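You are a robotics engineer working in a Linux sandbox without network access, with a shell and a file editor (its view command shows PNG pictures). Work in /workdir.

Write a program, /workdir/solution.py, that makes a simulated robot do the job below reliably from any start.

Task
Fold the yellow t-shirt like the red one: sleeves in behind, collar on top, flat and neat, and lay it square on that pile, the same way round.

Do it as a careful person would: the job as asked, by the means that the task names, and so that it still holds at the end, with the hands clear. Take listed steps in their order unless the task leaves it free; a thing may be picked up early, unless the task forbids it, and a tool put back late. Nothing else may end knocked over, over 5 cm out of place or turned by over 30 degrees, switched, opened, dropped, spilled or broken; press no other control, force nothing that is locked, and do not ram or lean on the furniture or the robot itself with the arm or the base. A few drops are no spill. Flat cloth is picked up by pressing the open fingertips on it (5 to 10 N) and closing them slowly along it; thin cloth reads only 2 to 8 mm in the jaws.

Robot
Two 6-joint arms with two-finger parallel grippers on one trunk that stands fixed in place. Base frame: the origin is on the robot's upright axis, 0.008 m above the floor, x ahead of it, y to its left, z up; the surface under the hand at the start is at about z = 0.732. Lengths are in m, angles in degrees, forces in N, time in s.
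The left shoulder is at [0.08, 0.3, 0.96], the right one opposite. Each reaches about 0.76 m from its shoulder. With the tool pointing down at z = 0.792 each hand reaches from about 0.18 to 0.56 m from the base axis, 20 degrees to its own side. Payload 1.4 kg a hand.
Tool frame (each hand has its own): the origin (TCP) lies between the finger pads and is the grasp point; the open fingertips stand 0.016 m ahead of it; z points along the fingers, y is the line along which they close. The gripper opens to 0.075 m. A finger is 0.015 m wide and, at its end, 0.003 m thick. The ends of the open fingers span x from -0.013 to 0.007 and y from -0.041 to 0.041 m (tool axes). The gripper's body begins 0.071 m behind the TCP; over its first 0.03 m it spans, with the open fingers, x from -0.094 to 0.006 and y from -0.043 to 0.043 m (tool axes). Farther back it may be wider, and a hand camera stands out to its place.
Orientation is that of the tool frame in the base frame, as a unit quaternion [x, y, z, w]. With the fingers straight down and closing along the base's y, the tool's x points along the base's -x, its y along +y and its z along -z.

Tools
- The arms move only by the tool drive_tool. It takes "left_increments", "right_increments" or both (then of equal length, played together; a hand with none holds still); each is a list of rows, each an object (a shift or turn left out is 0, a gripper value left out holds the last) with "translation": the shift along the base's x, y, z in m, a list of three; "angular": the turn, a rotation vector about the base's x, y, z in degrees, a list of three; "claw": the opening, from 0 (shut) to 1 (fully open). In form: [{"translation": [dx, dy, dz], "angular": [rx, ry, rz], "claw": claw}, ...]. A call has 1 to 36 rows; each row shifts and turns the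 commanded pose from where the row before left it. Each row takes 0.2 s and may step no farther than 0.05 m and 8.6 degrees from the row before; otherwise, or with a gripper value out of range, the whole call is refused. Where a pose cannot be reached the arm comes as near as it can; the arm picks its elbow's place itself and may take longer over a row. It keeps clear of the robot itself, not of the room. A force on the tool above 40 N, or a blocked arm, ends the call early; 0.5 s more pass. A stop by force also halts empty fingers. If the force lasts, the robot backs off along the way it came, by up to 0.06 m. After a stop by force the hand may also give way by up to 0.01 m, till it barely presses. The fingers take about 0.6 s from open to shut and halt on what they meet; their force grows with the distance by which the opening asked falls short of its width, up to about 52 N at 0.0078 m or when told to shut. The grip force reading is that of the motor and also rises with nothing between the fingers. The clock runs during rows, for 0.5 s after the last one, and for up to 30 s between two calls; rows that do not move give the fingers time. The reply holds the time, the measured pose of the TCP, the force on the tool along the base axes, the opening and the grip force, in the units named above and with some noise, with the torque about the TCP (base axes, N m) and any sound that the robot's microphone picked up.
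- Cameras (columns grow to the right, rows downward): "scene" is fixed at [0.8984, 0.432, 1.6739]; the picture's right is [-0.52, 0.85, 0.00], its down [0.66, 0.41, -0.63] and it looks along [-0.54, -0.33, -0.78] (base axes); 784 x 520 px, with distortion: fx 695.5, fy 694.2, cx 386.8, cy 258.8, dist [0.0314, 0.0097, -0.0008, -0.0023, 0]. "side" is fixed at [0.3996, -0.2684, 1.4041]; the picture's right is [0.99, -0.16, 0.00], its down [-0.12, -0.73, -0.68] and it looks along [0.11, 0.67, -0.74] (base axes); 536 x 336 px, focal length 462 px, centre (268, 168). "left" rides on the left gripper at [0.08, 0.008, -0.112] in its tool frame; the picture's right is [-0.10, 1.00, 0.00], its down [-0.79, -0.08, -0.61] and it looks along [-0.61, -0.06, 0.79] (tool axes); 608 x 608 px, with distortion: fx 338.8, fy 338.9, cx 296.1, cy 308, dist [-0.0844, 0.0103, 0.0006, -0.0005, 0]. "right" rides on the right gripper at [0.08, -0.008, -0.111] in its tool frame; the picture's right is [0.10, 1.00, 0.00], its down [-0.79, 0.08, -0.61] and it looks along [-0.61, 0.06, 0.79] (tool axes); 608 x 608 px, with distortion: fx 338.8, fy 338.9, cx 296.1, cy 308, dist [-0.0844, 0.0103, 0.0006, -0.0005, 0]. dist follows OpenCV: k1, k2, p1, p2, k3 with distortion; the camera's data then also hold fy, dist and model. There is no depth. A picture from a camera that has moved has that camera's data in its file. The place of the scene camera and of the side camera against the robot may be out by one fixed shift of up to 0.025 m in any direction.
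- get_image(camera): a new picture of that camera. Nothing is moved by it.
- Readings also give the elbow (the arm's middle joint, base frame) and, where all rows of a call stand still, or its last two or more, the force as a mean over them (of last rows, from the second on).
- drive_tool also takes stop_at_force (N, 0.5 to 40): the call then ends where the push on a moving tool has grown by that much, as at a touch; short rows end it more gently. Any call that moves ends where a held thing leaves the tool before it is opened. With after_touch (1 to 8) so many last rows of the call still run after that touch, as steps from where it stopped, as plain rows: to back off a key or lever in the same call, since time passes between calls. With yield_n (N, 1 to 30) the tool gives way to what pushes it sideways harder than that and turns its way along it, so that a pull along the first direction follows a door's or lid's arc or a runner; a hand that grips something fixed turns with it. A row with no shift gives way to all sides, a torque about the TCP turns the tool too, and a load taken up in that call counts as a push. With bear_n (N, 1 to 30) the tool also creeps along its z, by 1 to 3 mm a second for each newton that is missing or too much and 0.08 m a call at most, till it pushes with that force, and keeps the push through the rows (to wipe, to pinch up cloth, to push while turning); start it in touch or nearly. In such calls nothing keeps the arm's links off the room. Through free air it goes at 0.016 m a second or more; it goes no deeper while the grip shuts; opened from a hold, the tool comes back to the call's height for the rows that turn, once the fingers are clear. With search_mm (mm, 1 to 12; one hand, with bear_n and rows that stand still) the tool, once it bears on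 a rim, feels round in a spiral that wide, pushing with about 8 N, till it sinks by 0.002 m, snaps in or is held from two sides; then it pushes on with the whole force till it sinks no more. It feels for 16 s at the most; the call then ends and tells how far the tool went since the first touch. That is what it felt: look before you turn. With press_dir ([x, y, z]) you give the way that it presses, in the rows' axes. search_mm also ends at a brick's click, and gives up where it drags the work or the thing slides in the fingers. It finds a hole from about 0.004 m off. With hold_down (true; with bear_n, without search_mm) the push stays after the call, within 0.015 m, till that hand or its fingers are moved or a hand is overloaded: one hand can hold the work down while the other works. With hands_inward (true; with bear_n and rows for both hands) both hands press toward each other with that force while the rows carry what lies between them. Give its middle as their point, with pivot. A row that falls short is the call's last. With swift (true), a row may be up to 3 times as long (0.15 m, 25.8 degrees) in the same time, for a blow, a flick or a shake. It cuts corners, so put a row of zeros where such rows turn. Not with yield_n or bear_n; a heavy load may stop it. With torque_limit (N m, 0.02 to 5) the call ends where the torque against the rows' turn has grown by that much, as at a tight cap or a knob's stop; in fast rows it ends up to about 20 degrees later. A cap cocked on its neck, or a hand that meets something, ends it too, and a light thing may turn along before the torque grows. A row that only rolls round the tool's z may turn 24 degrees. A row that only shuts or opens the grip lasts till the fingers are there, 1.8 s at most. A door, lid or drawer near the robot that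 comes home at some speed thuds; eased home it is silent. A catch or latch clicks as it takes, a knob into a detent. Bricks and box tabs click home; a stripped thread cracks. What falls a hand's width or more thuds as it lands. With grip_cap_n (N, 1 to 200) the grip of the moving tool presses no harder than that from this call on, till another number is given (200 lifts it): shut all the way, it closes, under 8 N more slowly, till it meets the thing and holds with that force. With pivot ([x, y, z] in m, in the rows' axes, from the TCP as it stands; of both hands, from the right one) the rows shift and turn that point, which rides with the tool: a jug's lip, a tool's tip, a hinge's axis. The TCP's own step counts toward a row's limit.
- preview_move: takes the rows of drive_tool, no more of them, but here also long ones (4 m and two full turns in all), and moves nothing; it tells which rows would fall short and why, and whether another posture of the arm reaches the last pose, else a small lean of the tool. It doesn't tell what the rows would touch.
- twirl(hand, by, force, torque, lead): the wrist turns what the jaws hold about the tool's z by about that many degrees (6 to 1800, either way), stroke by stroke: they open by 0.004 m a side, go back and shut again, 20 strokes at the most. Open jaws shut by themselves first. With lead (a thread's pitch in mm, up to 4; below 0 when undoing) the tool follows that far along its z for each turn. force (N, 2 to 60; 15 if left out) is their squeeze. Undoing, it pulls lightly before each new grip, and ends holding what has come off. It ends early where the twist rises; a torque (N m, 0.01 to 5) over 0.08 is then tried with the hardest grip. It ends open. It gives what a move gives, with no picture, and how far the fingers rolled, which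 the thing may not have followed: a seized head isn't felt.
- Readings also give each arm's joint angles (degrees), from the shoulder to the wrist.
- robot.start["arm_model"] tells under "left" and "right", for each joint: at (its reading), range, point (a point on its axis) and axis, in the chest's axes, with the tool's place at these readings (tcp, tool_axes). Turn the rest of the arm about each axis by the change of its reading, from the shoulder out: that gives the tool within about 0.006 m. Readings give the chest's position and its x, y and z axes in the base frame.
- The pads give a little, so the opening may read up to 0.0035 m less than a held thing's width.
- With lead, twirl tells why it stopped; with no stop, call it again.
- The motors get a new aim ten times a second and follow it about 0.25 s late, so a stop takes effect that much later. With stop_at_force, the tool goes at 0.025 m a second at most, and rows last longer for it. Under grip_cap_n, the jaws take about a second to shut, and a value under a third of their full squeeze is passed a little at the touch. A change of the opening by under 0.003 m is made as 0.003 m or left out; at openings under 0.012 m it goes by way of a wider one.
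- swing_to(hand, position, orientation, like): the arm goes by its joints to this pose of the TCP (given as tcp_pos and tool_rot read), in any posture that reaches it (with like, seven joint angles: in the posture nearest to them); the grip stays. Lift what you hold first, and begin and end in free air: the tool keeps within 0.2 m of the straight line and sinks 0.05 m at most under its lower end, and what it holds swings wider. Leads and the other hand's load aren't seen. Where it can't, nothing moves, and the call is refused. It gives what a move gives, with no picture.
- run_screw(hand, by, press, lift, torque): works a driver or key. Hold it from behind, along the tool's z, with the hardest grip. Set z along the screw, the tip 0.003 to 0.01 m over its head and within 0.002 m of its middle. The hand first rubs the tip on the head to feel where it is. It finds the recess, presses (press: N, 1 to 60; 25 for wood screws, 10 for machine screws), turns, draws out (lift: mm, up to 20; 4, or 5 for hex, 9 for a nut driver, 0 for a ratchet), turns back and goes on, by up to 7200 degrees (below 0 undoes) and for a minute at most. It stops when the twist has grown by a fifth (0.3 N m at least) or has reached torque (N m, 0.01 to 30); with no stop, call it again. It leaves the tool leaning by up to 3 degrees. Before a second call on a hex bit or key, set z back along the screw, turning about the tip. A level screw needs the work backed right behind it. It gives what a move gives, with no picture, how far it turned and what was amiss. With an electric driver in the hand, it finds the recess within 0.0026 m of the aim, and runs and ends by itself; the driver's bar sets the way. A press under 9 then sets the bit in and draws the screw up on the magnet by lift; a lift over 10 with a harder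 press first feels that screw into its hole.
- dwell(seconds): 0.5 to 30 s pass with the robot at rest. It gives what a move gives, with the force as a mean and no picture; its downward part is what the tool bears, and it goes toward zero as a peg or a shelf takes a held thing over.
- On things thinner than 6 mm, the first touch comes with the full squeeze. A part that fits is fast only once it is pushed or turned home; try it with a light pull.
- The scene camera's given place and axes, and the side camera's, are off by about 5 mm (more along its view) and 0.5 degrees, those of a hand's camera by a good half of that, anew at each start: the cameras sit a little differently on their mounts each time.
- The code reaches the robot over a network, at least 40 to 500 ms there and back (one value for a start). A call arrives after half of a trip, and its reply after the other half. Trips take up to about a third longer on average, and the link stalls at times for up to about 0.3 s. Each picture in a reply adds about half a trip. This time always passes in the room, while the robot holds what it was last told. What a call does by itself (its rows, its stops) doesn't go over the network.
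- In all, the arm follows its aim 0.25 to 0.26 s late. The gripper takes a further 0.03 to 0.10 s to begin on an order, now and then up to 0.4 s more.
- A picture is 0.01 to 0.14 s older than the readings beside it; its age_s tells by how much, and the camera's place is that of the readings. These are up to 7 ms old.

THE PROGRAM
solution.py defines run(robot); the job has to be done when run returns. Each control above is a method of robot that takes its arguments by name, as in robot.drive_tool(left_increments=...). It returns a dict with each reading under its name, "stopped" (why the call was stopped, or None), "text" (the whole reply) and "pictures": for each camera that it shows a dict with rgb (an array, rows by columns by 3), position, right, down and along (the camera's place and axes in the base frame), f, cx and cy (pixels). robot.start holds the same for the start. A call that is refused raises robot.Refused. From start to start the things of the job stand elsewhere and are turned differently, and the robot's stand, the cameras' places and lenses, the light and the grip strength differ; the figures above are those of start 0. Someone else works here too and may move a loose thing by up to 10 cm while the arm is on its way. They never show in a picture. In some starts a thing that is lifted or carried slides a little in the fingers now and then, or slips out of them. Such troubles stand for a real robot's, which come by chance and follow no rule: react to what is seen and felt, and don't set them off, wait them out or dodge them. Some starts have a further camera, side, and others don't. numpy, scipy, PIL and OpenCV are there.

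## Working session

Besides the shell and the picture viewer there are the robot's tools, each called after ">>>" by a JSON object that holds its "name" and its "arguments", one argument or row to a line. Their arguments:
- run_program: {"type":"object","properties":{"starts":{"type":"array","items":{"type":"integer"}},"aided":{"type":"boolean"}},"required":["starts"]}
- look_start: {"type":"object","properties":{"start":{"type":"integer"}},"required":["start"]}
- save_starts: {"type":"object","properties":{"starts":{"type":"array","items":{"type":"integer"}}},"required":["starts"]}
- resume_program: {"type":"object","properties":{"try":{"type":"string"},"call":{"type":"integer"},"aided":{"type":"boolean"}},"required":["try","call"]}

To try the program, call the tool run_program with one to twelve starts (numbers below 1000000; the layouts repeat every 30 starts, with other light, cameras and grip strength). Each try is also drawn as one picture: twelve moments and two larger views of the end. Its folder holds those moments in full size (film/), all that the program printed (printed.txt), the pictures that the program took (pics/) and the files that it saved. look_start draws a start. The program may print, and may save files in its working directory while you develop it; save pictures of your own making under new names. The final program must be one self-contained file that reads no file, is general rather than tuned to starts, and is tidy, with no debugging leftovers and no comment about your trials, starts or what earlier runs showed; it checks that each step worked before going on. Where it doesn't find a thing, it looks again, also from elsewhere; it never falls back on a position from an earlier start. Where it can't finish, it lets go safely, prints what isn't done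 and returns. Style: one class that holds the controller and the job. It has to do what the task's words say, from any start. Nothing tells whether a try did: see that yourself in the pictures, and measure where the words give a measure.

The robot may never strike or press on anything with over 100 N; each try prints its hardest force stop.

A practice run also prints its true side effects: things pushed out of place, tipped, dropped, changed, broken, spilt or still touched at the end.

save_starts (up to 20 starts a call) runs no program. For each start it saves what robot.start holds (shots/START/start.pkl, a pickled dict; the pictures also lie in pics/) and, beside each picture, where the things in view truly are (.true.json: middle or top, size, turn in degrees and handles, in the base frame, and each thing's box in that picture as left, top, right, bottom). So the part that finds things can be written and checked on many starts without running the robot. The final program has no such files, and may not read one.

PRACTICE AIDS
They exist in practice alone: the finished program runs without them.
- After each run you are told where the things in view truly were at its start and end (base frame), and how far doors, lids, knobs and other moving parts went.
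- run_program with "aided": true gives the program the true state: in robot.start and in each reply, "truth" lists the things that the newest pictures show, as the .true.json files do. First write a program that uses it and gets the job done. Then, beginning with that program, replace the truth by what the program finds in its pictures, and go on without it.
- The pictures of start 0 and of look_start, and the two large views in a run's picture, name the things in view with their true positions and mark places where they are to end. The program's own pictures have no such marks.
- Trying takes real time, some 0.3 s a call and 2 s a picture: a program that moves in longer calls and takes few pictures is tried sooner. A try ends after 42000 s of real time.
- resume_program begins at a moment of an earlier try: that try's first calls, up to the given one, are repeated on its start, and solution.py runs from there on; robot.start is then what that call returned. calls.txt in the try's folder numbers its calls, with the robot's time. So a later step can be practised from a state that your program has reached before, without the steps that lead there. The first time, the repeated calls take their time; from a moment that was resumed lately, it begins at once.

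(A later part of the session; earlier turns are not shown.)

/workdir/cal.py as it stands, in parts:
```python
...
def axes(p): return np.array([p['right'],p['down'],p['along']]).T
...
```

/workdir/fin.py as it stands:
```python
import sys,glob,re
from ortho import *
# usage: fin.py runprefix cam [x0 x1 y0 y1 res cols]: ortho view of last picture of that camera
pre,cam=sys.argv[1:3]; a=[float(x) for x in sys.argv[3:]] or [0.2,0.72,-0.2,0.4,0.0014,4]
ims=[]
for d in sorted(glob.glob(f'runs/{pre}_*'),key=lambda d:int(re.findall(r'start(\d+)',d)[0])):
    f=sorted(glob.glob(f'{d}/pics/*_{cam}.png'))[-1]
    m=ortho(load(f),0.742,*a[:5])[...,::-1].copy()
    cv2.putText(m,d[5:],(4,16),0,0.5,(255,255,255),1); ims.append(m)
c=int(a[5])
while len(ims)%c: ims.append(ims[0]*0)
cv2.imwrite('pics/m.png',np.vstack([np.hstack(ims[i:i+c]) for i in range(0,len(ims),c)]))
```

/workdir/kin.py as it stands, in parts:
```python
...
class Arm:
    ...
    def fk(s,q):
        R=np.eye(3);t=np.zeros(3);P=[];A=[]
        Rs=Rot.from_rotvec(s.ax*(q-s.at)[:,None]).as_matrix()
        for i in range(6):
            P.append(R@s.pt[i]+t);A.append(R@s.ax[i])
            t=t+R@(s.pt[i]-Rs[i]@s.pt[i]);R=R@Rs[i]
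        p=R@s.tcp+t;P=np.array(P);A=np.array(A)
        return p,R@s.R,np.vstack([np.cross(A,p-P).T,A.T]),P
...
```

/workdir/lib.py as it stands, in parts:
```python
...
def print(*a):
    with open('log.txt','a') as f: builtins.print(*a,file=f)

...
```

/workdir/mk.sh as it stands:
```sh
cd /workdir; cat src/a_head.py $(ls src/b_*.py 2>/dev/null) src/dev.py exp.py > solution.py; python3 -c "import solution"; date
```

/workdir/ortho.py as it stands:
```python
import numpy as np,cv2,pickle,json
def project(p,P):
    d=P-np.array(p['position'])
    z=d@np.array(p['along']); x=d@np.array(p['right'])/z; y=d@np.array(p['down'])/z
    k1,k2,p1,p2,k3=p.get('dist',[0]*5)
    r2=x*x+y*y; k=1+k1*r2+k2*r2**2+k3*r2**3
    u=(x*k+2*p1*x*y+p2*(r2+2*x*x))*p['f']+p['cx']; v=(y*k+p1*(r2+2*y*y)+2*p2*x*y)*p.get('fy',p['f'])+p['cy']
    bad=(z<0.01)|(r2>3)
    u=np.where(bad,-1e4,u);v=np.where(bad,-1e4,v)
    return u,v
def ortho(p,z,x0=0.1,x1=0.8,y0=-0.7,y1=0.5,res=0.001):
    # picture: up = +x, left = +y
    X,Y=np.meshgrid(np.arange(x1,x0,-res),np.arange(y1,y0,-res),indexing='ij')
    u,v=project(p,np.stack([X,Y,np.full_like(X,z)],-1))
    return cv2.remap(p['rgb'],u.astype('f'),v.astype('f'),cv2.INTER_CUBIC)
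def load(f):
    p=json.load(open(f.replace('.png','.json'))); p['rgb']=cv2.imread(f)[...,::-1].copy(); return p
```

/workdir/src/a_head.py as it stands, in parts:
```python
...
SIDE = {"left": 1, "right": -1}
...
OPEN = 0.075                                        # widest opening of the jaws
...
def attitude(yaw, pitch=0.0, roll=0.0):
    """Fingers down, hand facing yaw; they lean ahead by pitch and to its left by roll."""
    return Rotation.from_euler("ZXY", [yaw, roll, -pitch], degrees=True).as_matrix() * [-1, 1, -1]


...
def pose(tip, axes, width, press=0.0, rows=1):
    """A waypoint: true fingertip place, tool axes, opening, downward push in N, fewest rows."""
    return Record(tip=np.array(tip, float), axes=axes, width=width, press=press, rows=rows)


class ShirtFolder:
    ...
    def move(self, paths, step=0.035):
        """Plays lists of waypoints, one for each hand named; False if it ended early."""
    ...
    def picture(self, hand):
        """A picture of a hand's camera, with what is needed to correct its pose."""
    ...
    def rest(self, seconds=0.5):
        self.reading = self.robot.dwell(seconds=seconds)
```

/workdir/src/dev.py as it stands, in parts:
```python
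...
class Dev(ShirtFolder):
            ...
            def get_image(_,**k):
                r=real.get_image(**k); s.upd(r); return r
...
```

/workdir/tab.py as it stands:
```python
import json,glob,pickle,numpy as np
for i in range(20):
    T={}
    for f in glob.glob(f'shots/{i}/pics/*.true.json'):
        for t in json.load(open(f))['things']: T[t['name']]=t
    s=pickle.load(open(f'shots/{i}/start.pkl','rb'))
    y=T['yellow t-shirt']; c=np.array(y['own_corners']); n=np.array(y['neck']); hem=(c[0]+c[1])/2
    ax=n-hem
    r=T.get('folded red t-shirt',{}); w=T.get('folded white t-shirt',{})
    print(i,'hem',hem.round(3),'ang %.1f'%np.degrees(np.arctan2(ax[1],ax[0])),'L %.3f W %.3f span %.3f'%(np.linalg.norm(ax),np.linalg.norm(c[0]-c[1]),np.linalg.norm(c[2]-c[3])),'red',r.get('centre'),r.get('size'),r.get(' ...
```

View /workdir/pics/m.png

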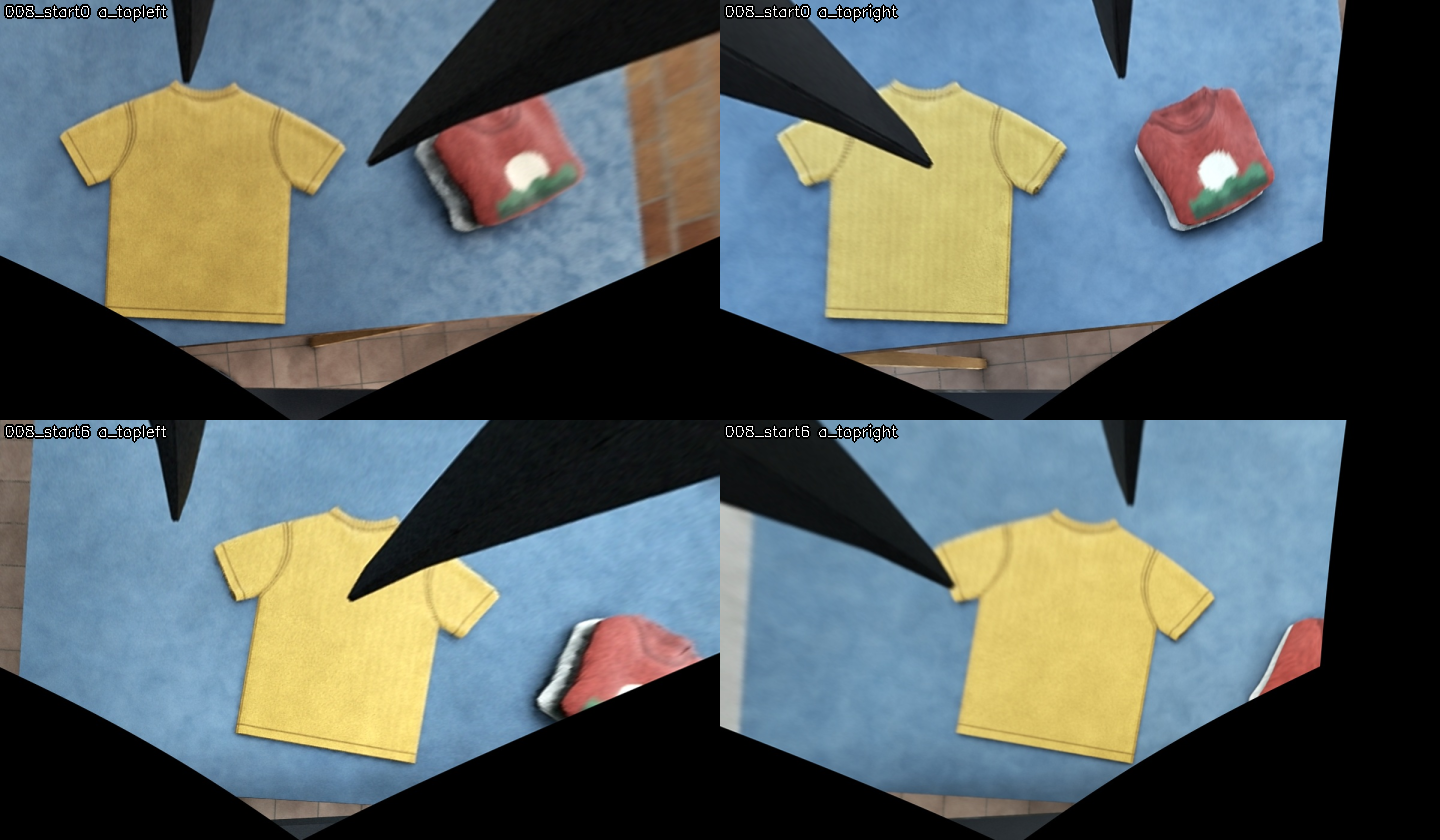

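View /workdir/start0/pics/000_scene.png

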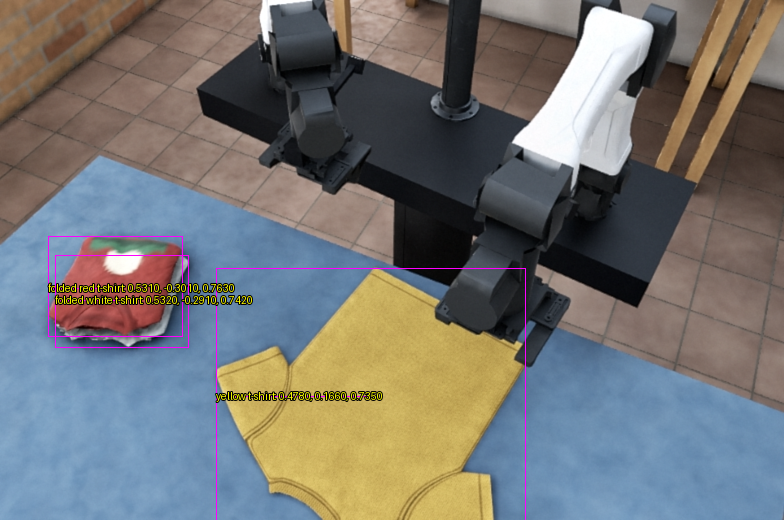

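```bash
cd /workdir && python3 tab.py; ls runs/006_start14; python3 fin.py 006 left 0.15 0.75 -0.25 0.4 0.0018 4
```

```text
0 hem [0.273 0.174 0.734] ang -1.9 L 0.385 W 0.301 span 0.460 red [0.531, -0.301, 0.763] [0.18, 0.199, 0.02] -64.0 wh [0.532, -0.291, 0.742] -66.0 [] ['scene', 'right', 'left', 'side'] [0.3787, 0.3013, 0.9454] [0.2708, -0.0398, 0.945] [-0.0002, 0.0001, 0.9599]
1 hem [0.237 0.032 0.736] ang 3.4 L 0.385 W 0.302 span 0.460 red [0.324, -0.447, 0.764] [0.18, 0.199, 0.02] -92.0 wh [0.329, -0.442, 0.743] -94.0 [] ['scene', 'right', 'left', 'side'] [0.305, 0.1372, 0.9794] [0.3526, -0.1742, 0.9464] [-0.0, 0.0001, 0.9599]
2 hem [0.244 0.066 0.74 ] ang 3.5 L 0.385 W 0.302 span 0.461 red [0.545, -0.316, 0.768] [0.18, 0.199, 0.02] -116.0 wh [0.546, -0.311, 0.747] -119.0 [] ['scene', 'right', 'left', 'side'] [0.2997, 0.2584, 1.0247] [0.2676, -0.0543, 0.9495] [0.0, 0.0001, 0.96]
3 hem [0.237 0.081 0.738] ang -10.8 L 0.386 W 0.301 span 0.461 red [0.35, -0.381, 0.766] [0.18, 0.199, 0.02] -87.0 wh [0.355, -0.373, 0.745] -90.0 [] ['scene', 'right', 'left', 'side'] [0.3065, 0.1301, 0.9866] [0.3612, -0.1549, 0.9483] [0.0, 0.0001, 0.9599]
4 hem [0.22  0.008 0.748] ang 8.8 L 0.385 W 0.302 span 0.461 red [0.391, -0.372, 0.777] [0.18, 0.199, 0.02] -114.0 wh [0.392, -0.368, 0.756] -117.0 [] ['scene', 'right', 'left', 'side'] [0.2927, 0.1602, 1.0167] [0.3507, -0.174, 0.9588] [0.0001, 0.0002, 0.9601]
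5 hem [0.21  0.081 0.738] ang 10.9 L 0.384 W 0.301 span 0.460 red [0.386, -0.381, 0.767] [0.18, 0.199, 0.02] -58.0 wh [0.386, -0.374, 0.746] -61.0 [] ['scene', 'right', 'left', 'side'] [0.2965, 0.152, 1.0176] [0.3118, -0.1157, 0.9494] [0.0, 0.0, 0.9602]
6 hem [ 0.269 -0.048  0.74 ] ang -12.8 L 0.385 W 0.302 span 0.460 red [0.344, -0.508, 0.768] [0.18, 0.199, 0.02] -122.0 wh [0.346, -0.507, 0.747] -124.0 [] ['scene', 'right', 'left', 'side'] [0.2686, 0.0513, 0.9514] [0.3169, -0.2336, 0.95] [-0.0002, -0.0002, 0.9601]
7 hem [0.288 0.141 0.752] ang -14.0 L 0.385 W 0.301 span 0.460 red [0.506, -0.295, 0.78] [0.18, 0.199, 0.02] -48.0 wh [0.505, -0.292, 0.76] -51.0 [] ['scene', 'right', 'left', 'side'] [0.2757, 0.1897, 1.0191] [0.2689, -0.0522, 0.9634] [0.0001, -0.0001, 0.9599]
8 hem [ 0.238 -0.052  0.736] ang -18.6 L 0.385 W 0.302 span 0.460 red [0.431, -0.512, 0.765] [0.18, 0.199, 0.02] -61.0 wh [0.43, -0.509, 0.744] -63.0 [] ['scene', 'right', 'left', 'side'] [0.2735, 0.0041, 0.9483] [0.3062, -0.2486, 1.03] [-0.0001, -0.0002, 0.96]
9 hem [0.21  0.126 0.749] ang -11.1 L 0.385 W 0.302 span 0.460 red [0.404, -0.373, 0.777] [0.18, 0.199, 0.02] -91.0 wh [0.41, -0.368, 0.757] -94.0 [] ['scene', 'right', 'left', 'side'] [0.3064, 0.1291, 0.9602] [0.3126, -0.1156, 0.9599] [-0.0, -0.0, 0.9601]
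10 hem [ 0.278 -0.01   0.734] ang -1.9 L 0.385 W 0.301 span 0.460 red [0.503, -0.448, 0.763] [0.18, 0.199, 0.02] -56.0 wh [0.503, -0.446, 0.742] -59.0 [] ['scene', 'right', 'left', 'side'] [0.3217, 0.0926, 0.9449] [0.348, -0.1835, 0.9444] [-0.0, 0.0001, 0.9599]
11 hem [ 0.29  -0.077  0.748] ang -1.4 L 0.386 W 0.301 span 0.460 red [0.366, -0.484, 0.777] [0.18, 0.199, 0.02] -60.0 wh [0.366, -0.478, 0.756] -63.0 [] ['scene', 'right', 'left', 'side'] [0.2654, 0.058, 1.0057] [0.3378, -0.2036, 0.9592] [-0.0, 0.0, 0.9601]
12 hem [0.194 0.006 0.736] ang 3.5 L 0.385 W 0.302 span 0.460 red [0.271, -0.335, 0.764] [0.18, 0.199, 0.02] -95.0 wh [0.276, -0.33, 0.743] -97.0 [] ['scene', 'right', 'left', 'side'] [0.3187, 0.105, 0.946] [0.3052, -0.1347, 0.9708] [0.0001, -0.0, 0.9599]
13 hem [0.203 0.085 0.746] ang 1.1 L 0.385 W 0.301 span 0.460 red [0.492, -0.323, 0.774] [0.18, 0.199, 0.02] -116.0 wh [0.494, -0.32, 0.754] -119.0 [] ['scene', 'right', 'left', 'side'] [0.3384, 0.2069, 0.9565] [0.3242, -0.0818, 0.9571] [0.0001, 0.0001, 0.9601]
14 hem [0.271 0.021 0.736] ang 5.5 L 0.385 W 0.301 span 0.460 red [0.457, -0.337, 0.765] [0.18, 0.199, 0.02] -71.0 wh [0.46, -0.327, 0.745] -73.0 [] ['scene', 'right', 'left', 'side'] [0.3604, 0.1587, 0.9478] [0.3174, -0.0968, 0.9474] [0.0001, -0.0001, 0.9598]
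15 hem [ 0.308 -0.003  0.74 ] ang 5.9 L 0.386 W 0.301 span 0.461 red [0.354, -0.411, 0.769] [0.18, 0.199, 0.02] -115.0 wh [0.358, -0.409, 0.748] -118.0 [] ['scene', 'right', 'left', 'side'] [0.2585, 0.0842, 1.0111] [0.3594, -0.1603, 0.9507] [0.0, 0.0, 0.9601]
16 hem [0.25  0.01  0.743] ang -3.5 L 0.385 W 0.302 span 0.461 red [0.462, -0.487, 0.771] [0.18, 0.199, 0.02] -56.0 wh [0.461, -0.486, 0.751] -58.0 [] ['scene', 'right', 'left', 'side'] [0.3154, 0.1048, 0.9545] [0.2879, -0.1675, 1.0045] [-0.0, -0.0, 0.9601]
17 hem [0.259 0.096 0.744] ang -9.4 L 0.385 W 0.301 span 0.461 red [0.42, -0.315, 0.773] [0.18, 0.199, 0.02] -75.0 wh [0.423, -0.305, 0.752] -78.0 [] ['scene', 'right', 'left', 'side'] [0.3296, 0.2205, 0.9561] [0.3184, -0.1007, 0.9556] [0.0, 0.0, 0.9601]
18 hem [0.183 0.104 0.745] ang 5.4 L 0.385 W 0.301 span 0.461 red [0.268, -0.369, 0.773] [0.18, 0.199, 0.02] -87.0 wh [0.274, -0.364, 0.753] -90.0 [] ['scene', 'right', 'left', 'side'] [0.3467, 0.1892, 0.9546] [0.2667, -0.0474, 0.9553] [0.0, 0.0001, 0.96]
19 hem [ 0.264 -0.008  0.732] ang -4.0 L 0.385 W 0.301 span 0.460 red [0.41, -0.453, 0.761] [0.18, 0.199, 0.02] -74.0 wh [0.414, -0.443, 0.74] -77.0 [] ['scene', 'right', 'left', 'side'] [0.269, 0.0539, 1.0043] [0.2816, -0.1763, 1.0205] [0.0, -0.0002, 0.96]
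calls.txt
film
film.png
pics
printed.txt
solution.py
```

View /workdir/pics/m.png

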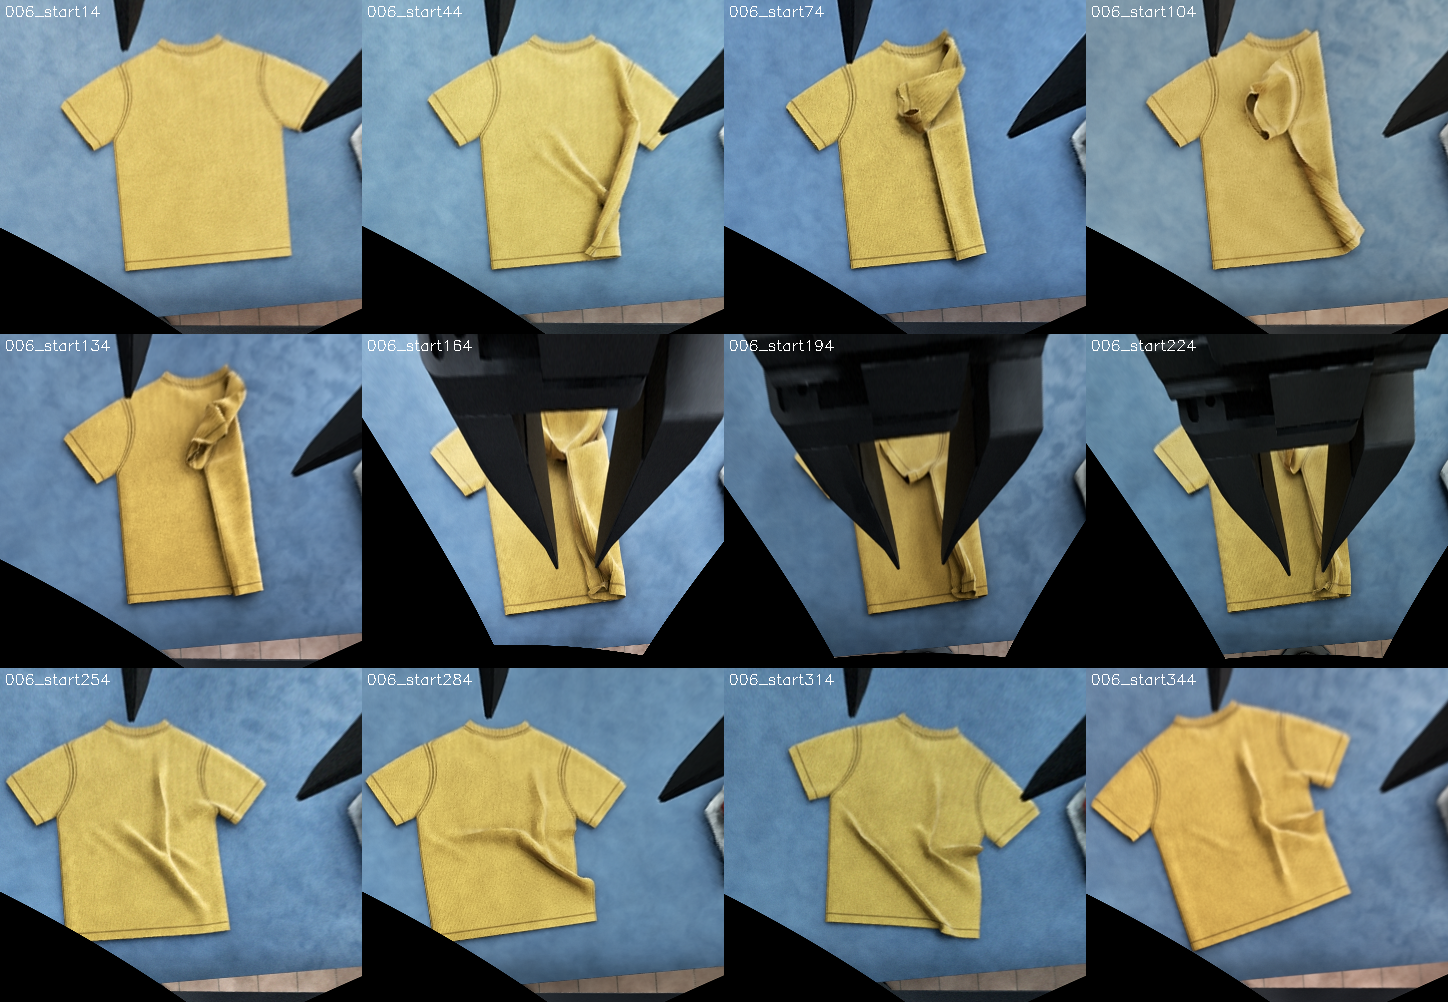

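```bash
cd /workdir && cat cal3.py && sed -n 1,200p cal2.py && tail -40 runs/007_start1/solution.py; ls runs/008_start6 runs/008_start6/pics; head -c 900 runs/008_start6/pics/*3_left.json; head -30 runs/008_start6/calls.txt | cut -c1-200
```

```text
from cal import *
np.set_printoptions(suppress=True,linewidth=220)
for s in (14,44,10,9,1):
    d=pickle.load(open(f'runs/007_start{s}/data.pkl','rb'))
    for h in('left','right'):
        a=Arm(d['start']['arm_model'][h],np.array(d['start']['chest position']));E=[];T=[];K=[];Q=[]
        for e in d['D']:
            if e['h']!=h:continue
            r=e['r'];q=np.radians(r[h+'_joint angles'])[a.k];J=a.fk(q)[2]
            tw=np.r_[e['cmd'][0]-r[h+'_tcp_pos'],(Rot.from_quat(e['cmd'][1])*Rot.from_quat(r[h+'_tool_rot']).inv()).as_rotvec()]
            if np.abs(tw).max()<1e-6: break
            E.append(np.linalg.solve(J,tw));T.append(-J.T@np.r_[r[h+'_force'],r[h+'_wrist_torque']]);K.append(e['kind']);Q.append(q)
        E=np.array(E);T=np.array(T);dQ=np.diff(np.array(Q),axis=0,prepend=[Q[0]])
        fit=np.array([np.polyfit(E[:,j],T[:,j],1) for j in range(6)])
        v=np.array([not k.startswith('touch') for k in K])
        fr=np.array([np.polyfit(np.sign(dQ[v&(abs(dQ[:,j])>.03),j]),E[v&(abs(dQ[:,j])>.03),j],1) for j in range(6)])
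        print(s,h[0],len(E),'kp',fit[:,0].round(0),'t0',fit[:,1].round(2),'dead',np.degrees(fr[:,0]).round(2),'bias',np.degrees(fr[:,1]).round(2))
        if s==14 and h=='right':
            for x,y,k in list(zip(E,dQ,K))[:20]:print('   ',k,np.degrees(x).round(2),np.degrees(y).round(0))
def ray(p,u,v):
    x=cv2.undistortPoints(np.array([[[u,v]]],float),np.array([[p['f'],0,p['cx']],[0,p['fy'],p['cy']],[0,0,1]]),p['dist'])[0,0];w=axes(p)@np.r_[x,1];return w/np.linalg.norm(w)
a,b=[pickle.load(open(f'shots/{i}/start.pkl','rb'))['pictures']['scene'] for i in(9,0)]
for u,v in(((133,228),(197,90)),((137,256),(203,115)),((669,243),(643,277)),((663,274),(638,305))):
    Ms=[np.eye(3)-np.outer(w,w) for w in(ray(a,*u),ray(b,*v))];print(np.linalg.solve(sum(Ms),Ms[0]@a['position']+Ms[1]@b['position']).round(3))
from cal import *
np.set_printoptions(suppress=True,linewidth=220)
for s in (14,44,10,9,1):
    d=pickle.load(open(f'runs/007_start{s}/data.pkl','rb'));D=[e for e in d['D'] if e['kind']!='touch2'];z=d['zt']
    xf,cnt,(tf,Rf),(I,J,A,B)=pickle.load(open(f'free{s}.pkl','rb'))
    pics=[e['pic'] for e in D]+[d['sc'][0]];n=len(pics)
    t0=np.array([p['position'] for p in pics]);R0=np.array([Rot.from_matrix(axes(p)).as_matrix() for p in pics])
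    arms={h:Arm(d['start']['arm_model'][h],np.array(d['start']['chest position'])) for h in('left','right')}
    # linear map params -> twist at camera
    NP=2*21+6
    M=np.zeros((n,6,NP));MT=np.zeros((n,6,NP))
    for i,e in enumerate(D):
        a=arms[e['h']];q=np.radians(e['r'][e['h']+'_joint angles'])[a.k];p,R,Jt,Pj=a.fk(q);Ax=Jt[3:].T
        Jc=np.vstack([np.cross(Ax,t0[i]-Pj).T,Ax.T]);o=0 if e['h']=='left' else 21
        ms=[(Pj[2],1.0,2),(Pj[3],0.6,3),(Pj[4],0.4,4),(Pj[5],0.4,5),((p+Pj[5])/2,0.6,6)]
        tau=np.array([sum(m*np.cross(c-Pj[j],[0,0,-9.8])@Ax[j] for c,m,k in ms if k>j) for j in range(6)])
        for MM,JJ in((M,Jc),(MT,Jt)):
            MM[i,:,o:o+6]=JJ;MM[i,:,o+6:o+9]=JJ[:,1:4]*tau[1:4];MM[i,:,o+15:o+21]=JJ*(q-np.radians([20,25,100,40,90,10]))
        M[i,:3,o+9:o+12]=R0[i];M[i,3:,o+12:o+15]=R0[i]
    M[-1,:,-6:]=np.eye(6)
    use=np.array([e['kind']!='touch' for e in D]+[True]);k=use[I]&use[J];I,J,A,B=I[k],J[k],A[k],B[k]
    for name,sg in(('off',[.03]*6+[1e-6]*3+[.003]*3+[.005]*3+[1e-6]*6),('off+sag',[.03]*6+[.01]*3+[.003]*3+[.005]*3+[1e-6]*6),('all',[.03]*6+[.01]*3+[.003]*3+[.005]*3+[.02]*6)):
        sg=np.array(sg*2+[.02]*3+[.01]*3+[.03])
        def hit(t,R,I,A,z):
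            w=np.einsum('nij,nj->ni',R[I],A);return (t[I]+w*((z-t[I,2])/w[:,2])[:,None])[:,:2]
        def poses(x):
            w=M@x[:-1];return t0+w[:,:3],Rot.from_rotvec(w[:,3:]).as_matrix()@R0
        def f(x):
            t,R=poses(x);zz=z+x[-1]
            return np.r_[((hit(t,R,I,A,zz)-hit(t,R,J,B,zz))/(t[I,2]+t[J,2]-2*zz)[:,None]).ravel()/0.002,10*x/sg]
        x=np.zeros(len(sg))
        for _ in range(8):
            r=f(x);Jm=np.array([(f(x+1e-7*e)-r)/1e-7 for e in np.eye(len(x))]).T;w=1/np.sqrt(1+r**2);w[-len(x):]=1
            x=x-np.linalg.solve(Jm.T@(Jm*w[:,None]),Jm.T@(w*r))
        t,R=poses(x)
        print(s,name,'rms mm %.2f'%(1000*np.sqrt(np.mean((hit(t,R,I,A,z+x[-1])-hit(t,R,J,B,z+x[-1]))**2))),'dz %.1f'%(x[-1]*1000),'scene',(x[-7:-4]*1000).round(0))
        if name!='off':
          for o in(0,21):print('   ',np.degrees(x[o:o+6]).round(1),np.degrees(x[o+6:o+9]).round(2),(x[o+9:o+12]*1000).round(1),np.degrees(x[o+12:o+15]).round(1),x[o+15:o+21].round(3) if name=='all' else '')
    e=(MT@x[:-1]);print('    tip dz at touch',[round(e[i,2]*1000,1) for i,q in enumerate(D) if q['kind']=='touch'])
def straddle(c,G,press=0.010):
    """G: hand->(inner tip point, ori tuple, w, side of inner finger)"""
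    c.go('over',**{h:[P(p+0.06*UP,ori(*o),w,sd),P(p+0.015*UP,ori(*o),w,sd)] for h,(p,o,w,sd) in G.items()})
    c.go('press',**{h:[P(p-press*UP,ori(*o),w,sd)+(2,)] for h,(p,o,w,sd) in G.items()})
    c.pic(*G)
    def cl(p,o,w,sd):
        R=ori(*o); q=p-press*UP
        return [(tcp(q,R,w*0.6,sd),R,w),(tcp(q,R,-0.004,sd),R,0.008,4),(tcp(q,R,0,sd),R,0,1)]
    c.go('close',**{h:cl(*g) for h,g in G.items()})
    c.pic(*G)
def survey(c):
    c.go('survey',left=[(np.array([0.27,0.2,1.08]),ori(-25,18),0.075)],right=[(np.array([0.27,-0.16,1.08]),ori(25,18),0.075)])
    c.pic('left','right','scene')
def release(c,hs,d,w=0.03):
    pa={}
    for h in hs:
        p,R,_=c.cmd[h]; back=-R.apply([0,0,1])
        pa[h]=[(p+0.008*d[h],R,w,2),(p+0.03*d[h]+0.012*UP,R,w,2),(p+0.03*d[h]+0.02*UP+0.06*back,R,w)]
    c.go('open',**pa)
def run(robot):
    c=C(robot); S,ang=c.shirt(); D=[]; rng=np.random.default_rng(c.n)
    zt=c.truth['folded white t-shirt']['centre'][2]-0.0105
    def rec(h,kind):
        p=c.pic(h); D.append(dict(h=h,kind=kind,pic=p,r={k:v for k,v in c.last.items() if k.startswith(h)},cmd=(c.cmd[h][0],c.cmd[h][1].as_quat())))
    park=lambda sg:[(np.array([0.25,sg*0.45,1.0]),ori(sg*20,10),0.075)]
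    c.go('park',left=park(1),right=park(-1))
    sc=[c.pic('scene')]
    for h,sg in(('left',1),('right',-1)):
        for x,y,z,yaw,pitch,roll in [(0.27,0.25,1.08,-25,18,0),(0.25,0.05,1.05,0,20,0),(0.3,0.3,1.0,-60,5,0),(0.42,0.25,1.0,-80,15,10),(0.35,0.1,0.95,-30,0,0),(0.3,0.05,0.95,20,10,-10),(0.3,0.2,0.95,0,10,-25),(0.45,0.1,0.9,-30,25,0),(0.3,0.0,0.9,-50,20,15),(0.3,0.35,0.95,0,0,0),(0.27,0.25,1.08,-25,18,0)]:
            c.go('v',**{h:[(np.array([x,sg*y,z]),ori(sg*yaw,pitch,sg*roll),0.075)]}); rec(h,'view')
        for u,v,yaw,pitch in [(0.08,0.22,0,0),(0.08,0.22,0,30),(0.08,0.22,-60,10),(0.15,0.25,0,15)]:
            p=S(u,sg*v); p[2]=zt; R=ori(sg*yaw,pitch)
            c.go('v',**{h:[P(p+0.08*UP,R,0.0)]}); rec(h,'hover')
            c.go('v',**{h:[P(p-0.012*UP,R,0.0)+(6,)]}); rec(h,'touch')
            c.go('v',**{h:[P(p-0.022*UP,R,0.0)+(2,)]}); rec(h,'touch2')
            c.go('v',**{h:[P(p+0.08*UP,R,0.0)]}); rec(h,'hover')
        for u,v,yaw,pitch in [(0.3,0.2,10,25),(0.3,0.05,-25,40),(0.2,0.1,-25,20)]:
            c.go('v',**{h:[P(S(u,sg*v,0.07),ori(sg*yaw,pitch),0.075)]}); rec(h,'hover')
        c.go('park',**{h:park(sg)})
    pickle.dump(dict(D=D,sc=sc,start=robot.start,truth=c.truth,zt=zt),open('data.pkl','wb'))
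runs/008_start6:
a_topleft.jpg
a_topright.jpg
calls.txt
film
film.png
log.txt
pics
printed.txt
solution.py

runs/008_start6/pics:
000_left.json
000_left.png
000_right.json
000_right.png
000_scene.json
000_scene.png
000_side.json
000_side.png
003_left.json
003_left.png
004_right.json
004_right.png
008_left.json
008_left.png
009_right.json
009_right.png
013_left.json
013_left.png
014_right.json
014_right.png
018_left.json
018_left.png
019_right.json
019_right.png
022_left.json
022_left.png
024_right.json
024_right.png
027_left.json
027_left.png
028_right.json
028_right.png
032_left.json
032_left.png
033_right.json
033_right.png
046_left.json
046_left.png
047_right.json
047_right.png
048_left.json
048_left.png
049_right.json
049_right.png
==> runs/008_start6/pics/003_left.json <==
{"position": [0.2164, 0.3564, 1.078], "right": [-0.078, 0.9969, 0.0076], "down": [0.7875, 0.0569, 0.6137], "along": [0.6115, 0.0538, -0.7895], "f": 338.8, "cx": 296.1, "cy": 308.0, "fy": 338.9, "dist": [-0.0844, 0.0103, 0.0006, -0.0005, 0], "model": "radial", "age_s": 0.042}
==> runs/008_start6/pics/013_left.json <==
{"position": [0.414, 0.3633, 1.092], "right": [0.9727, -0.009, 0.2317], "down": [-0.1746, -0.6855, 0.7068], "along": [0.1525, -0.728, -0.6684], "f": 338.8, "cx": 296.1, "cy": 308.0, "fy": 338.9, "dist": [-0.0844, 0.0103, 0.0006, -0.0005, 0], "model": "radial", "age_s": 0.034}1 2.5 s drive_tool
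2 3.8 s dwell
3 4.1 s get_image
4 4.5 s get_image
5 7.7 s drive_tool
6 8.9 s dwell
7 9.2 s get_image
8 9.6 s get_image
9 11.6 s drive_tool
10 12.9 s dwell
11 13.2 s get_image
12 13.6 s get_image
13 16.6 s drive_tool
14 17.9 s dwell
15 18.2 s get_image
16 18.6 s get_image
17 21.4 s drive_tool
18 22.6 s dwell
19 22.9 s get_image
20 23.3 s get_image
21 25.3 s drive_tool
22 26.6 s dwell
23 26.8 s get_image
24 27.2 s get_image
25 29.4 s drive_tool
26 30.7 s dwell
27 30.9 s get_image
28 31.4 s get_image
29 37.3 s drive_tool
30 41.1 s drive_tool
```

```bash
cd /workdir && sed -e "s/for name,sg in((.*/for name,sg in(('off+sag',[.03]*6+[.01]*3+[.003]*3+[.005]*3+[1e-6]*6),):/" cal2.py > cal4.py && cat >> cal4.py <<'E'
    for h in('left','right'):
        k=[i for i,q in enumerate(D) if q['h']==h]
        print('    ',h,'tip mean',(e[k,:3].mean(0)*1000).round(0),'sd',(e[k,:3].std(0)*1000).round(0),'deg',np.degrees(np.linalg.norm(e[k,3:],axis=1)).mean().round(1))
E
time python3 cal4.py
```

```text
14 off+sag rms mm 1.82 dz 3.9 scene [ 3. 15. -1.]
    [-2.  -0.6  0.4  0.4 -1.8 -0.3] [ 0.05  0.12 -0.05] [-1.3 -0.1  2.6] [-0.   0.2  0.2] 
    [ 0.7 -1.1  0.3 -2.7 -1.2 -1.6] [ 0.05  0.16 -0.15] [1.3 2.  0.8] [ 0.1 -0.2 -0.2] 
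    tip dz at touch [np.float64(0.3), np.float64(-1.4), np.float64(-0.8), np.float64(-1.3), np.float64(-0.5), np.float64(4.6), np.float64(0.9), np.float64(1.5)]
     left tip mean [-4.  7. -3.] sd [3. 3. 1.] deg 2.3
     right tip mean [3. 8. 0.] sd [3. 1. 2.] deg 3.6
44 off+sag rms mm 1.96 dz 2.5 scene [-23.  -0. -11.]
    [-1.9 -0.9  0.4  0.4 -1.7 -0.1] [0.05 0.14 0.01] [ 0.3  0.6 -2.6] [0.1 0.2 0.1] 
    [ 0.9 -1.6  0.5 -2.5 -1.1 -2.1] [0.08 0.14 0.07] [  0.9   1.3 -11.6] [-0.  -0.1 -0.1] 
    tip dz at touch [np.float64(0.6), np.float64(-1.3), np.float64(-0.5), np.float64(-1.0), np.float64(0.8), np.float64(5.3), np.float64(2.0), np.float64(2.6)]
     left tip mean [-5.  7. -2.] sd [3. 3. 1.] deg 2.4
     right tip mean [2. 8. 1.] sd [3. 2. 2.] deg 3.9
10 off+sag rms mm 2.09 dz -0.2 scene [ -3. -10. -11.]
    [ 0.  -0.5  0.6 -1.7  0.8 -0.2] [ 0.04  0.15 -0.02] [-2.8  5.7 -3.9] [-0.5  0.1  0.2] 
    [-0.4  0.  -0.2 -1.1 -1.1  1.1] [ 0.02  0.16 -0.1 ] [ 1.   1.8 -3.4] [-0.3 -0.1 -0. ] 
    tip dz at touch [np.float64(-3.1), np.float64(0.6), np.float64(-1.8), np.float64(-2.4), np.float64(-2.4), np.float64(-0.0), np.float64(-2.0), np.float64(-2.2)]
     left tip mean [ 1.  2. -4.] sd [1. 1. 1.] deg 1.1
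     right tip mean [ 1.  2. -3.] sd [1. 1. 1.] deg 1.8
9 off+sag rms mm 1.72 dz 4.9 scene [-16.  11.  -5.]
    [-0.9 -0.8  0.3  1.4 -1.8  0.5] [0.04 0.09 0.02] [-1.3  5.6 -3.7] [0.1 0.4 0.3] 
    [ 0.3 -0.1 -0.5  1.2  0.  -3.8] [0.03 0.11 0.22] [-0.7  2.8 -0.7] [ 0.2  0.1 -0. ] 
    tip dz at touch [np.float64(2.0), np.float64(-1.4), np.float64(0.4), np.float64(0.1), np.float64(0.8), np.float64(-0.8), np.float64(0.3), np.float64(-0.2)]
     left tip mean [-9.  1. -1.] sd [1. 4. 2.] deg 2.6
     right tip mean [-4. -4. -1.] sd [1. 2. 1.] deg 4.5
1 off+sag rms mm 1.83 dz 3.3 scene [-7. -4. -7.]
    [-0.8  0.2  0.   2.4  1.1 -2. ] [0.   0.06 0.19] [-1.7  2.7 -0.3] [ 0.2 -0.1  0. ] 
    [ 1.3 -1.1  0.5 -1.8 -0.5  0.3] [ 0.06  0.09 -0.03] [ 0.   5.6 -2. ] [-0.1 -0.2 -0.1] 
    tip dz at touch [np.float64(0.4), np.float64(-5.6), np.float64(-1.0), np.float64(-2.6), np.float64(0.1), np.float64(3.5), np.float64(1.1), np.float64(1.5)]
     left tip mean [-9. 11. -3.] sd [4. 3. 2.] deg 3.5
     right tip mean [-0.  9.  0.] sd [3. 2. 1.] deg 2.0
real	0m1.769s
user	0m3.067s
sys	0m0.228s
```

```bash
cd /workdir && cat > cal5.py <<'E'
from cal import *
np.set_printoptions(suppress=True,linewidth=220)
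for s in (14,44,10,9,1):
    d=pickle.load(open(f'runs/007_start{s}/data.pkl','rb'));D=[e for e in d['D'] if e['kind']!='touch2'];z=d['zt']
    xf,cnt,(tf,Rf),(I,J,A,B)=pickle.load(open(f'free{s}.pkl','rb'))
    pics=[e['pic'] for e in D]+[d['sc'][0]];n=len(pics)
    t0=np.array([p['position'] for p in pics]);R0=np.array([Rot.from_matrix(axes(p)).as_matrix() for p in pics])
    arms={h:Arm(d['start']['arm_model'][h],np.array(d['start']['chest position'])) for h in('left','right')}
    K=36;NP=2*K+6
    M=np.zeros((n,6,NP));last={};way={h:np.zeros(6) for h in arms}
    for i,e in enumerate(D):
        h=e['h'];a=arms[h];q=np.radians(e['r'][h+'_joint angles'])[a.k];p,R,Jt,Pj=a.fk(q);Ax=Jt[3:].T
        Jc=np.vstack([np.cross(Ax,t0[i]-Pj).T,Ax.T]);o=0 if h=='left' else K
        ms=[(Pj[2],1.0,2),(Pj[3],0.6,3),(Pj[4],0.4,4),(Pj[5],0.4,5),((p+Pj[5])/2,0.6,6)]
        tau=np.array([sum(m*np.cross(c-Pj[j],[0,0,-9.8])@Ax[j] for c,m,k in ms if k>j) for j in range(6)])
        tau[5]=np.cross(t0[i]-Pj[5],[0,0,-9.8])@Ax[5]
        way[h]=np.clip(way[h]+(q-last.get(h,q))/0.01,-1,1);last[h]=q
        M[i,:,o:o+6]=Jc;M[i,:,o+6:o+12]=Jc*tau;M[i,:,o+18:o+24]=Jc*way[h];M[i,:,o+24:o+30]=Jc*np.tanh(tau/0.08);M[i,:,o+30:o+36]=Jc*(q-np.radians([20,25,100,40,90,10]))
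        M[i,:3,o+12:o+15]=R0[i];M[i,3:,o+15:o+18]=R0[i]
    M[-1,:,-6:]=np.eye(6)
    use=np.array([e['kind']!='touch' for e in D]+[True]);k=use[I]&use[J];I,J,A,B=I[k],J[k],A[k],B[k]
    def hit(t,R,I,A,z):
        w=np.einsum('nij,nj->ni',R[I],A);return (t[I]+w*((z-t[I,2])/w[:,2])[:,None])[:,:2]
    print(s,'free',1000*np.sqrt(np.mean((hit(tf,Rf,I,A,z)-hit(tf,Rf,J,B,z))**2)))
    O=[1e-6]*6;b=[.03]*6+[1e-6,.01,.01,.01,1e-6,1e-6]+[.003]*3+[.005]*3;b2=[.03]*6+[1e-6,.01,.01,.03,.03,.03]+[.003]*3+[.005]*3;G=[.01]*6
    for name,sg in(('base',b+O+O+O),('sag56',b2+O+O+O),('way',b+G+O+O),('play',b+O+G+O),('gain',b+O+O+G),('all',b2+G+G+G)):
        sg=np.array(sg*2+[.02]*3+[.01]*3+[.03])
        def poses(x):
            w=M@x[:-1];return t0+w[:,:3],Rot.from_rotvec(w[:,3:]).as_matrix()@R0
        def f(x):
            t,R=poses(x);zz=z+x[-1]
            return np.r_[((hit(t,R,I,A,zz)-hit(t,R,J,B,zz))/(t[I,2]+t[J,2]-2*zz)[:,None]).ravel()/0.002,10*x/sg]
        x=np.zeros(len(sg))
        for _ in range(8):
            r=f(x);Jm=np.array([(f(x+1e-7*e)-r)/1e-7 for e in np.eye(len(x))]).T;w=1/np.sqrt(1+r**2);w[-len(x):]=1
            x=x-np.linalg.solve(Jm.T@(Jm*w[:,None]),Jm.T@(w*r))
        t,R=poses(x)
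        print(' ',name,'rms mm %.2f'%(1000*np.sqrt(np.mean((hit(t,R,I,A,z+x[-1])-hit(t,R,J,B,z+x[-1]))**2))),'dz %.1f'%(x[-1]*1000),end='')
        if name=='all':
          print()
          for o in(0,K):print('   ',np.degrees(x[o:o+6]).round(1),np.degrees(x[o+7:o+12]).round(2),'way',np.degrees(x[o+18:o+24]).round(2),'play',np.degrees(x[o+27:o+30]).round(2),'gain',(100*x[o+30:o+36]).round(1))
E
time python3 cal5.py
```

```text
14 free 0.7872973942405362
  base rms mm 1.82 dz 3.9  sag56 rms mm 1.78 dz 2.0  way rms mm 1.67 dz 4.1  play rms mm 1.74 dz 1.8  gain rms mm 1.66 dz 2.3  all rms mm 1.43 dz 4.4
    [-1.5 -0.6  1.4  0.  -1.7 -0.1] [ 0.03 -0.   -0.03 -0.    0.14] way [-0.11 -0.05 -0.03 -0.05  0.04  0.06] play [ 0.01  0.02 -0.16] gain [-0.1 -0.4 -1.  -0.4 -0.4 -0.3]
    [ 0.9 -1.5  1.3 -2.4 -1.2 -1.5] [ 0.09 -0.01 -0.14 -0.41 -0.37] way [-0.13 -0.02 -0.01 -0.01 -0.02  0.03] play [0.01 0.02 0.05] gain [ 0.1 -1.1 -1.1 -0.8 -1.1 -0.1]
44 free 0.7848464051133355
  base rms mm 1.96 dz 2.5  sag56 rms mm 1.87 dz -1.4  way rms mm 1.81 dz 2.6  play rms mm 1.80 dz -1.0  gain rms mm 1.71 dz -0.9  all rms mm 1.47 dz 0.7
    [-1.6 -0.8  1.7 -0.4 -1.7  0.1] [ 0.02  0.04  0.16 -0.16  0.16] way [-0.14 -0.04 -0.02 -0.01 -0.    0.04] play [ 0.15  0.06 -0.13] gain [-0.1  0.1 -0.9 -0.2 -0.8 -0.3]
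    [ 1.2 -1.1  0.8 -2.4 -1.1 -1.9] [ 0.03  0.09  0.11  0.15 -0.09] way [-0.09 -0.03 -0.03 -0.03  0.05  0.07] play [-0.04  0.01 -0.02] gain [ 0.  -0.3 -1.  -0.8 -0.8 -0.1]
10 free 0.6277088899464337
  base rms mm 2.09 dz -0.2  sag56 rms mm 2.05 dz -3.2  way rms mm 1.99 dz -0.5  play rms mm 2.03 dz -2.8  gain rms mm 1.96 dz -3.3  all rms mm 1.81 dz -1.7
    [ 0.2 -1.3  1.7 -1.5  0.8 -0.2] [ 0.12 -0.09  0.13  0.14 -0.35] way [-0.08 -0.01  0.04 -0.05 -0.03  0.06] play [ 0.05 -0.04 -0.03] gain [ 0.2 -1.1 -0.6 -0.4 -0.7 -0.2]
    [-0.2 -1.   1.1 -1.3 -1.   1.2] [ 0.08  0.02  0.24 -0.17 -0.57] way [-0.07 -0.01  0.   -0.03 -0.01 -0.05] play [-0.04  0.11  0.01] gain [ 0.  -0.5 -0.5 -0.1 -0.5 -0.3]
9 free 0.6525459520773806
  base rms mm 1.72 dz 4.9  sag56 rms mm 1.62 dz 1.4  way rms mm 1.42 dz 4.1  play rms mm 1.52 dz 1.2  gain rms mm 1.59 dz -0.3  all rms mm 1.16 dz 0.1
    [-0.7 -1.7  1.7  0.9 -1.7  0.5] [ 0.12 -0.09  0.47 -0.21 -0.4 ] way [-0.14 -0.04  0.   -0.01 -0.04  0.05] play [0.19 0.07 0.09] gain [ 0.4 -0.2  0.   0.4 -0.7 -0.1]
    [ 0.5 -0.6  0.1  0.9  0.  -3.8] [ 0.07  0.05  0.56 -0.24 -0.05] way [-0.13 -0.02 -0.    0.01 -0.05  0.06] play [0.04 0.09 0.1 ] gain [ 0.6 -0.   0.1  0.4 -0.5  0.2]
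1 free 0.7409307781338275
  base rms mm 1.83 dz 3.3  sag56 rms mm 1.76 dz 0.2  way rms mm 1.49 dz 3.3  play rms mm 1.71 dz 0.7  gain rms mm 1.69 dz -0.6  all rms mm 1.30 dz 0.9
    [-0.7 -0.3  0.1  2.6  1.1 -2. ] [ 0.05  0.01  0.19  0.5  -0.4 ] way [-0.13 -0.05 -0.04 -0.03 -0.07 -0.01] play [ 0.27 -0.08  0.16] gain [ 0.3  0.1  0.3  0.1 -0.5  0.1]
    [ 1.4 -1.5  1.1 -1.8 -0.4  0.4] [ 0.12 -0.02  0.16  0.05  0.21] way [-0.15 -0.03 -0.03 -0.03 -0.02  0.05] play [-0.04  0.03 -0.21] gain [ 0.5 -0.5 -0.1  0.1 -0.4 -0.1]
real	0m12.022s
user	0m23.597s
sys	0m0.228s
```

```bash
cd /workdir && cat > exp.py <<'E'
def run(robot):
    c=Dev(robot); views=[]; 
    for x, y, z, yaw, pitch, roll in ((0.30, 0.36, 0.95, 10, 0, 0), (0.30, 0.30, 0.99, -65, 5, 0),
                                      (0.44, 0.26, 0.98, -85, 10, 12), (0.36, 0.17, 0.93, -20, 0, 10),
                                      (0.30, 0.17, 0.98, 35, 10, -15), (0.42, 0.28, 0.92, 0, 15, -20),
                                      (0.28,0.14,0.98,0,3,0),(0.3,0.3,0.98,60,0,0),(0.42,0.13,0.98,-10,20,0),(0.28,0.21,1.06,-25,18,0),(0.25,0.2,1.02,-15,8,0)):
        c.move({hand: [pose([x, s * y, z], attitude(s * yaw, pitch, s * roll), OPEN)] for hand, s in SIDE.items()})
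        c.rest()
        for h in SIDE:
            views.append((h,c.picture(h).shot,{k:v for k,v in c.reading.items() if k.startswith(h)}))
        if len(views)==2: sc=robot.get_image(camera='scene')['pictures']['scene']
    pickle.dump(dict(views=views,sc=sc,start=robot.start,truth=c.truth),open('data.pkl','wb'))
E
sh mk.sh
```

```text
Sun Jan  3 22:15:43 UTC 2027
```

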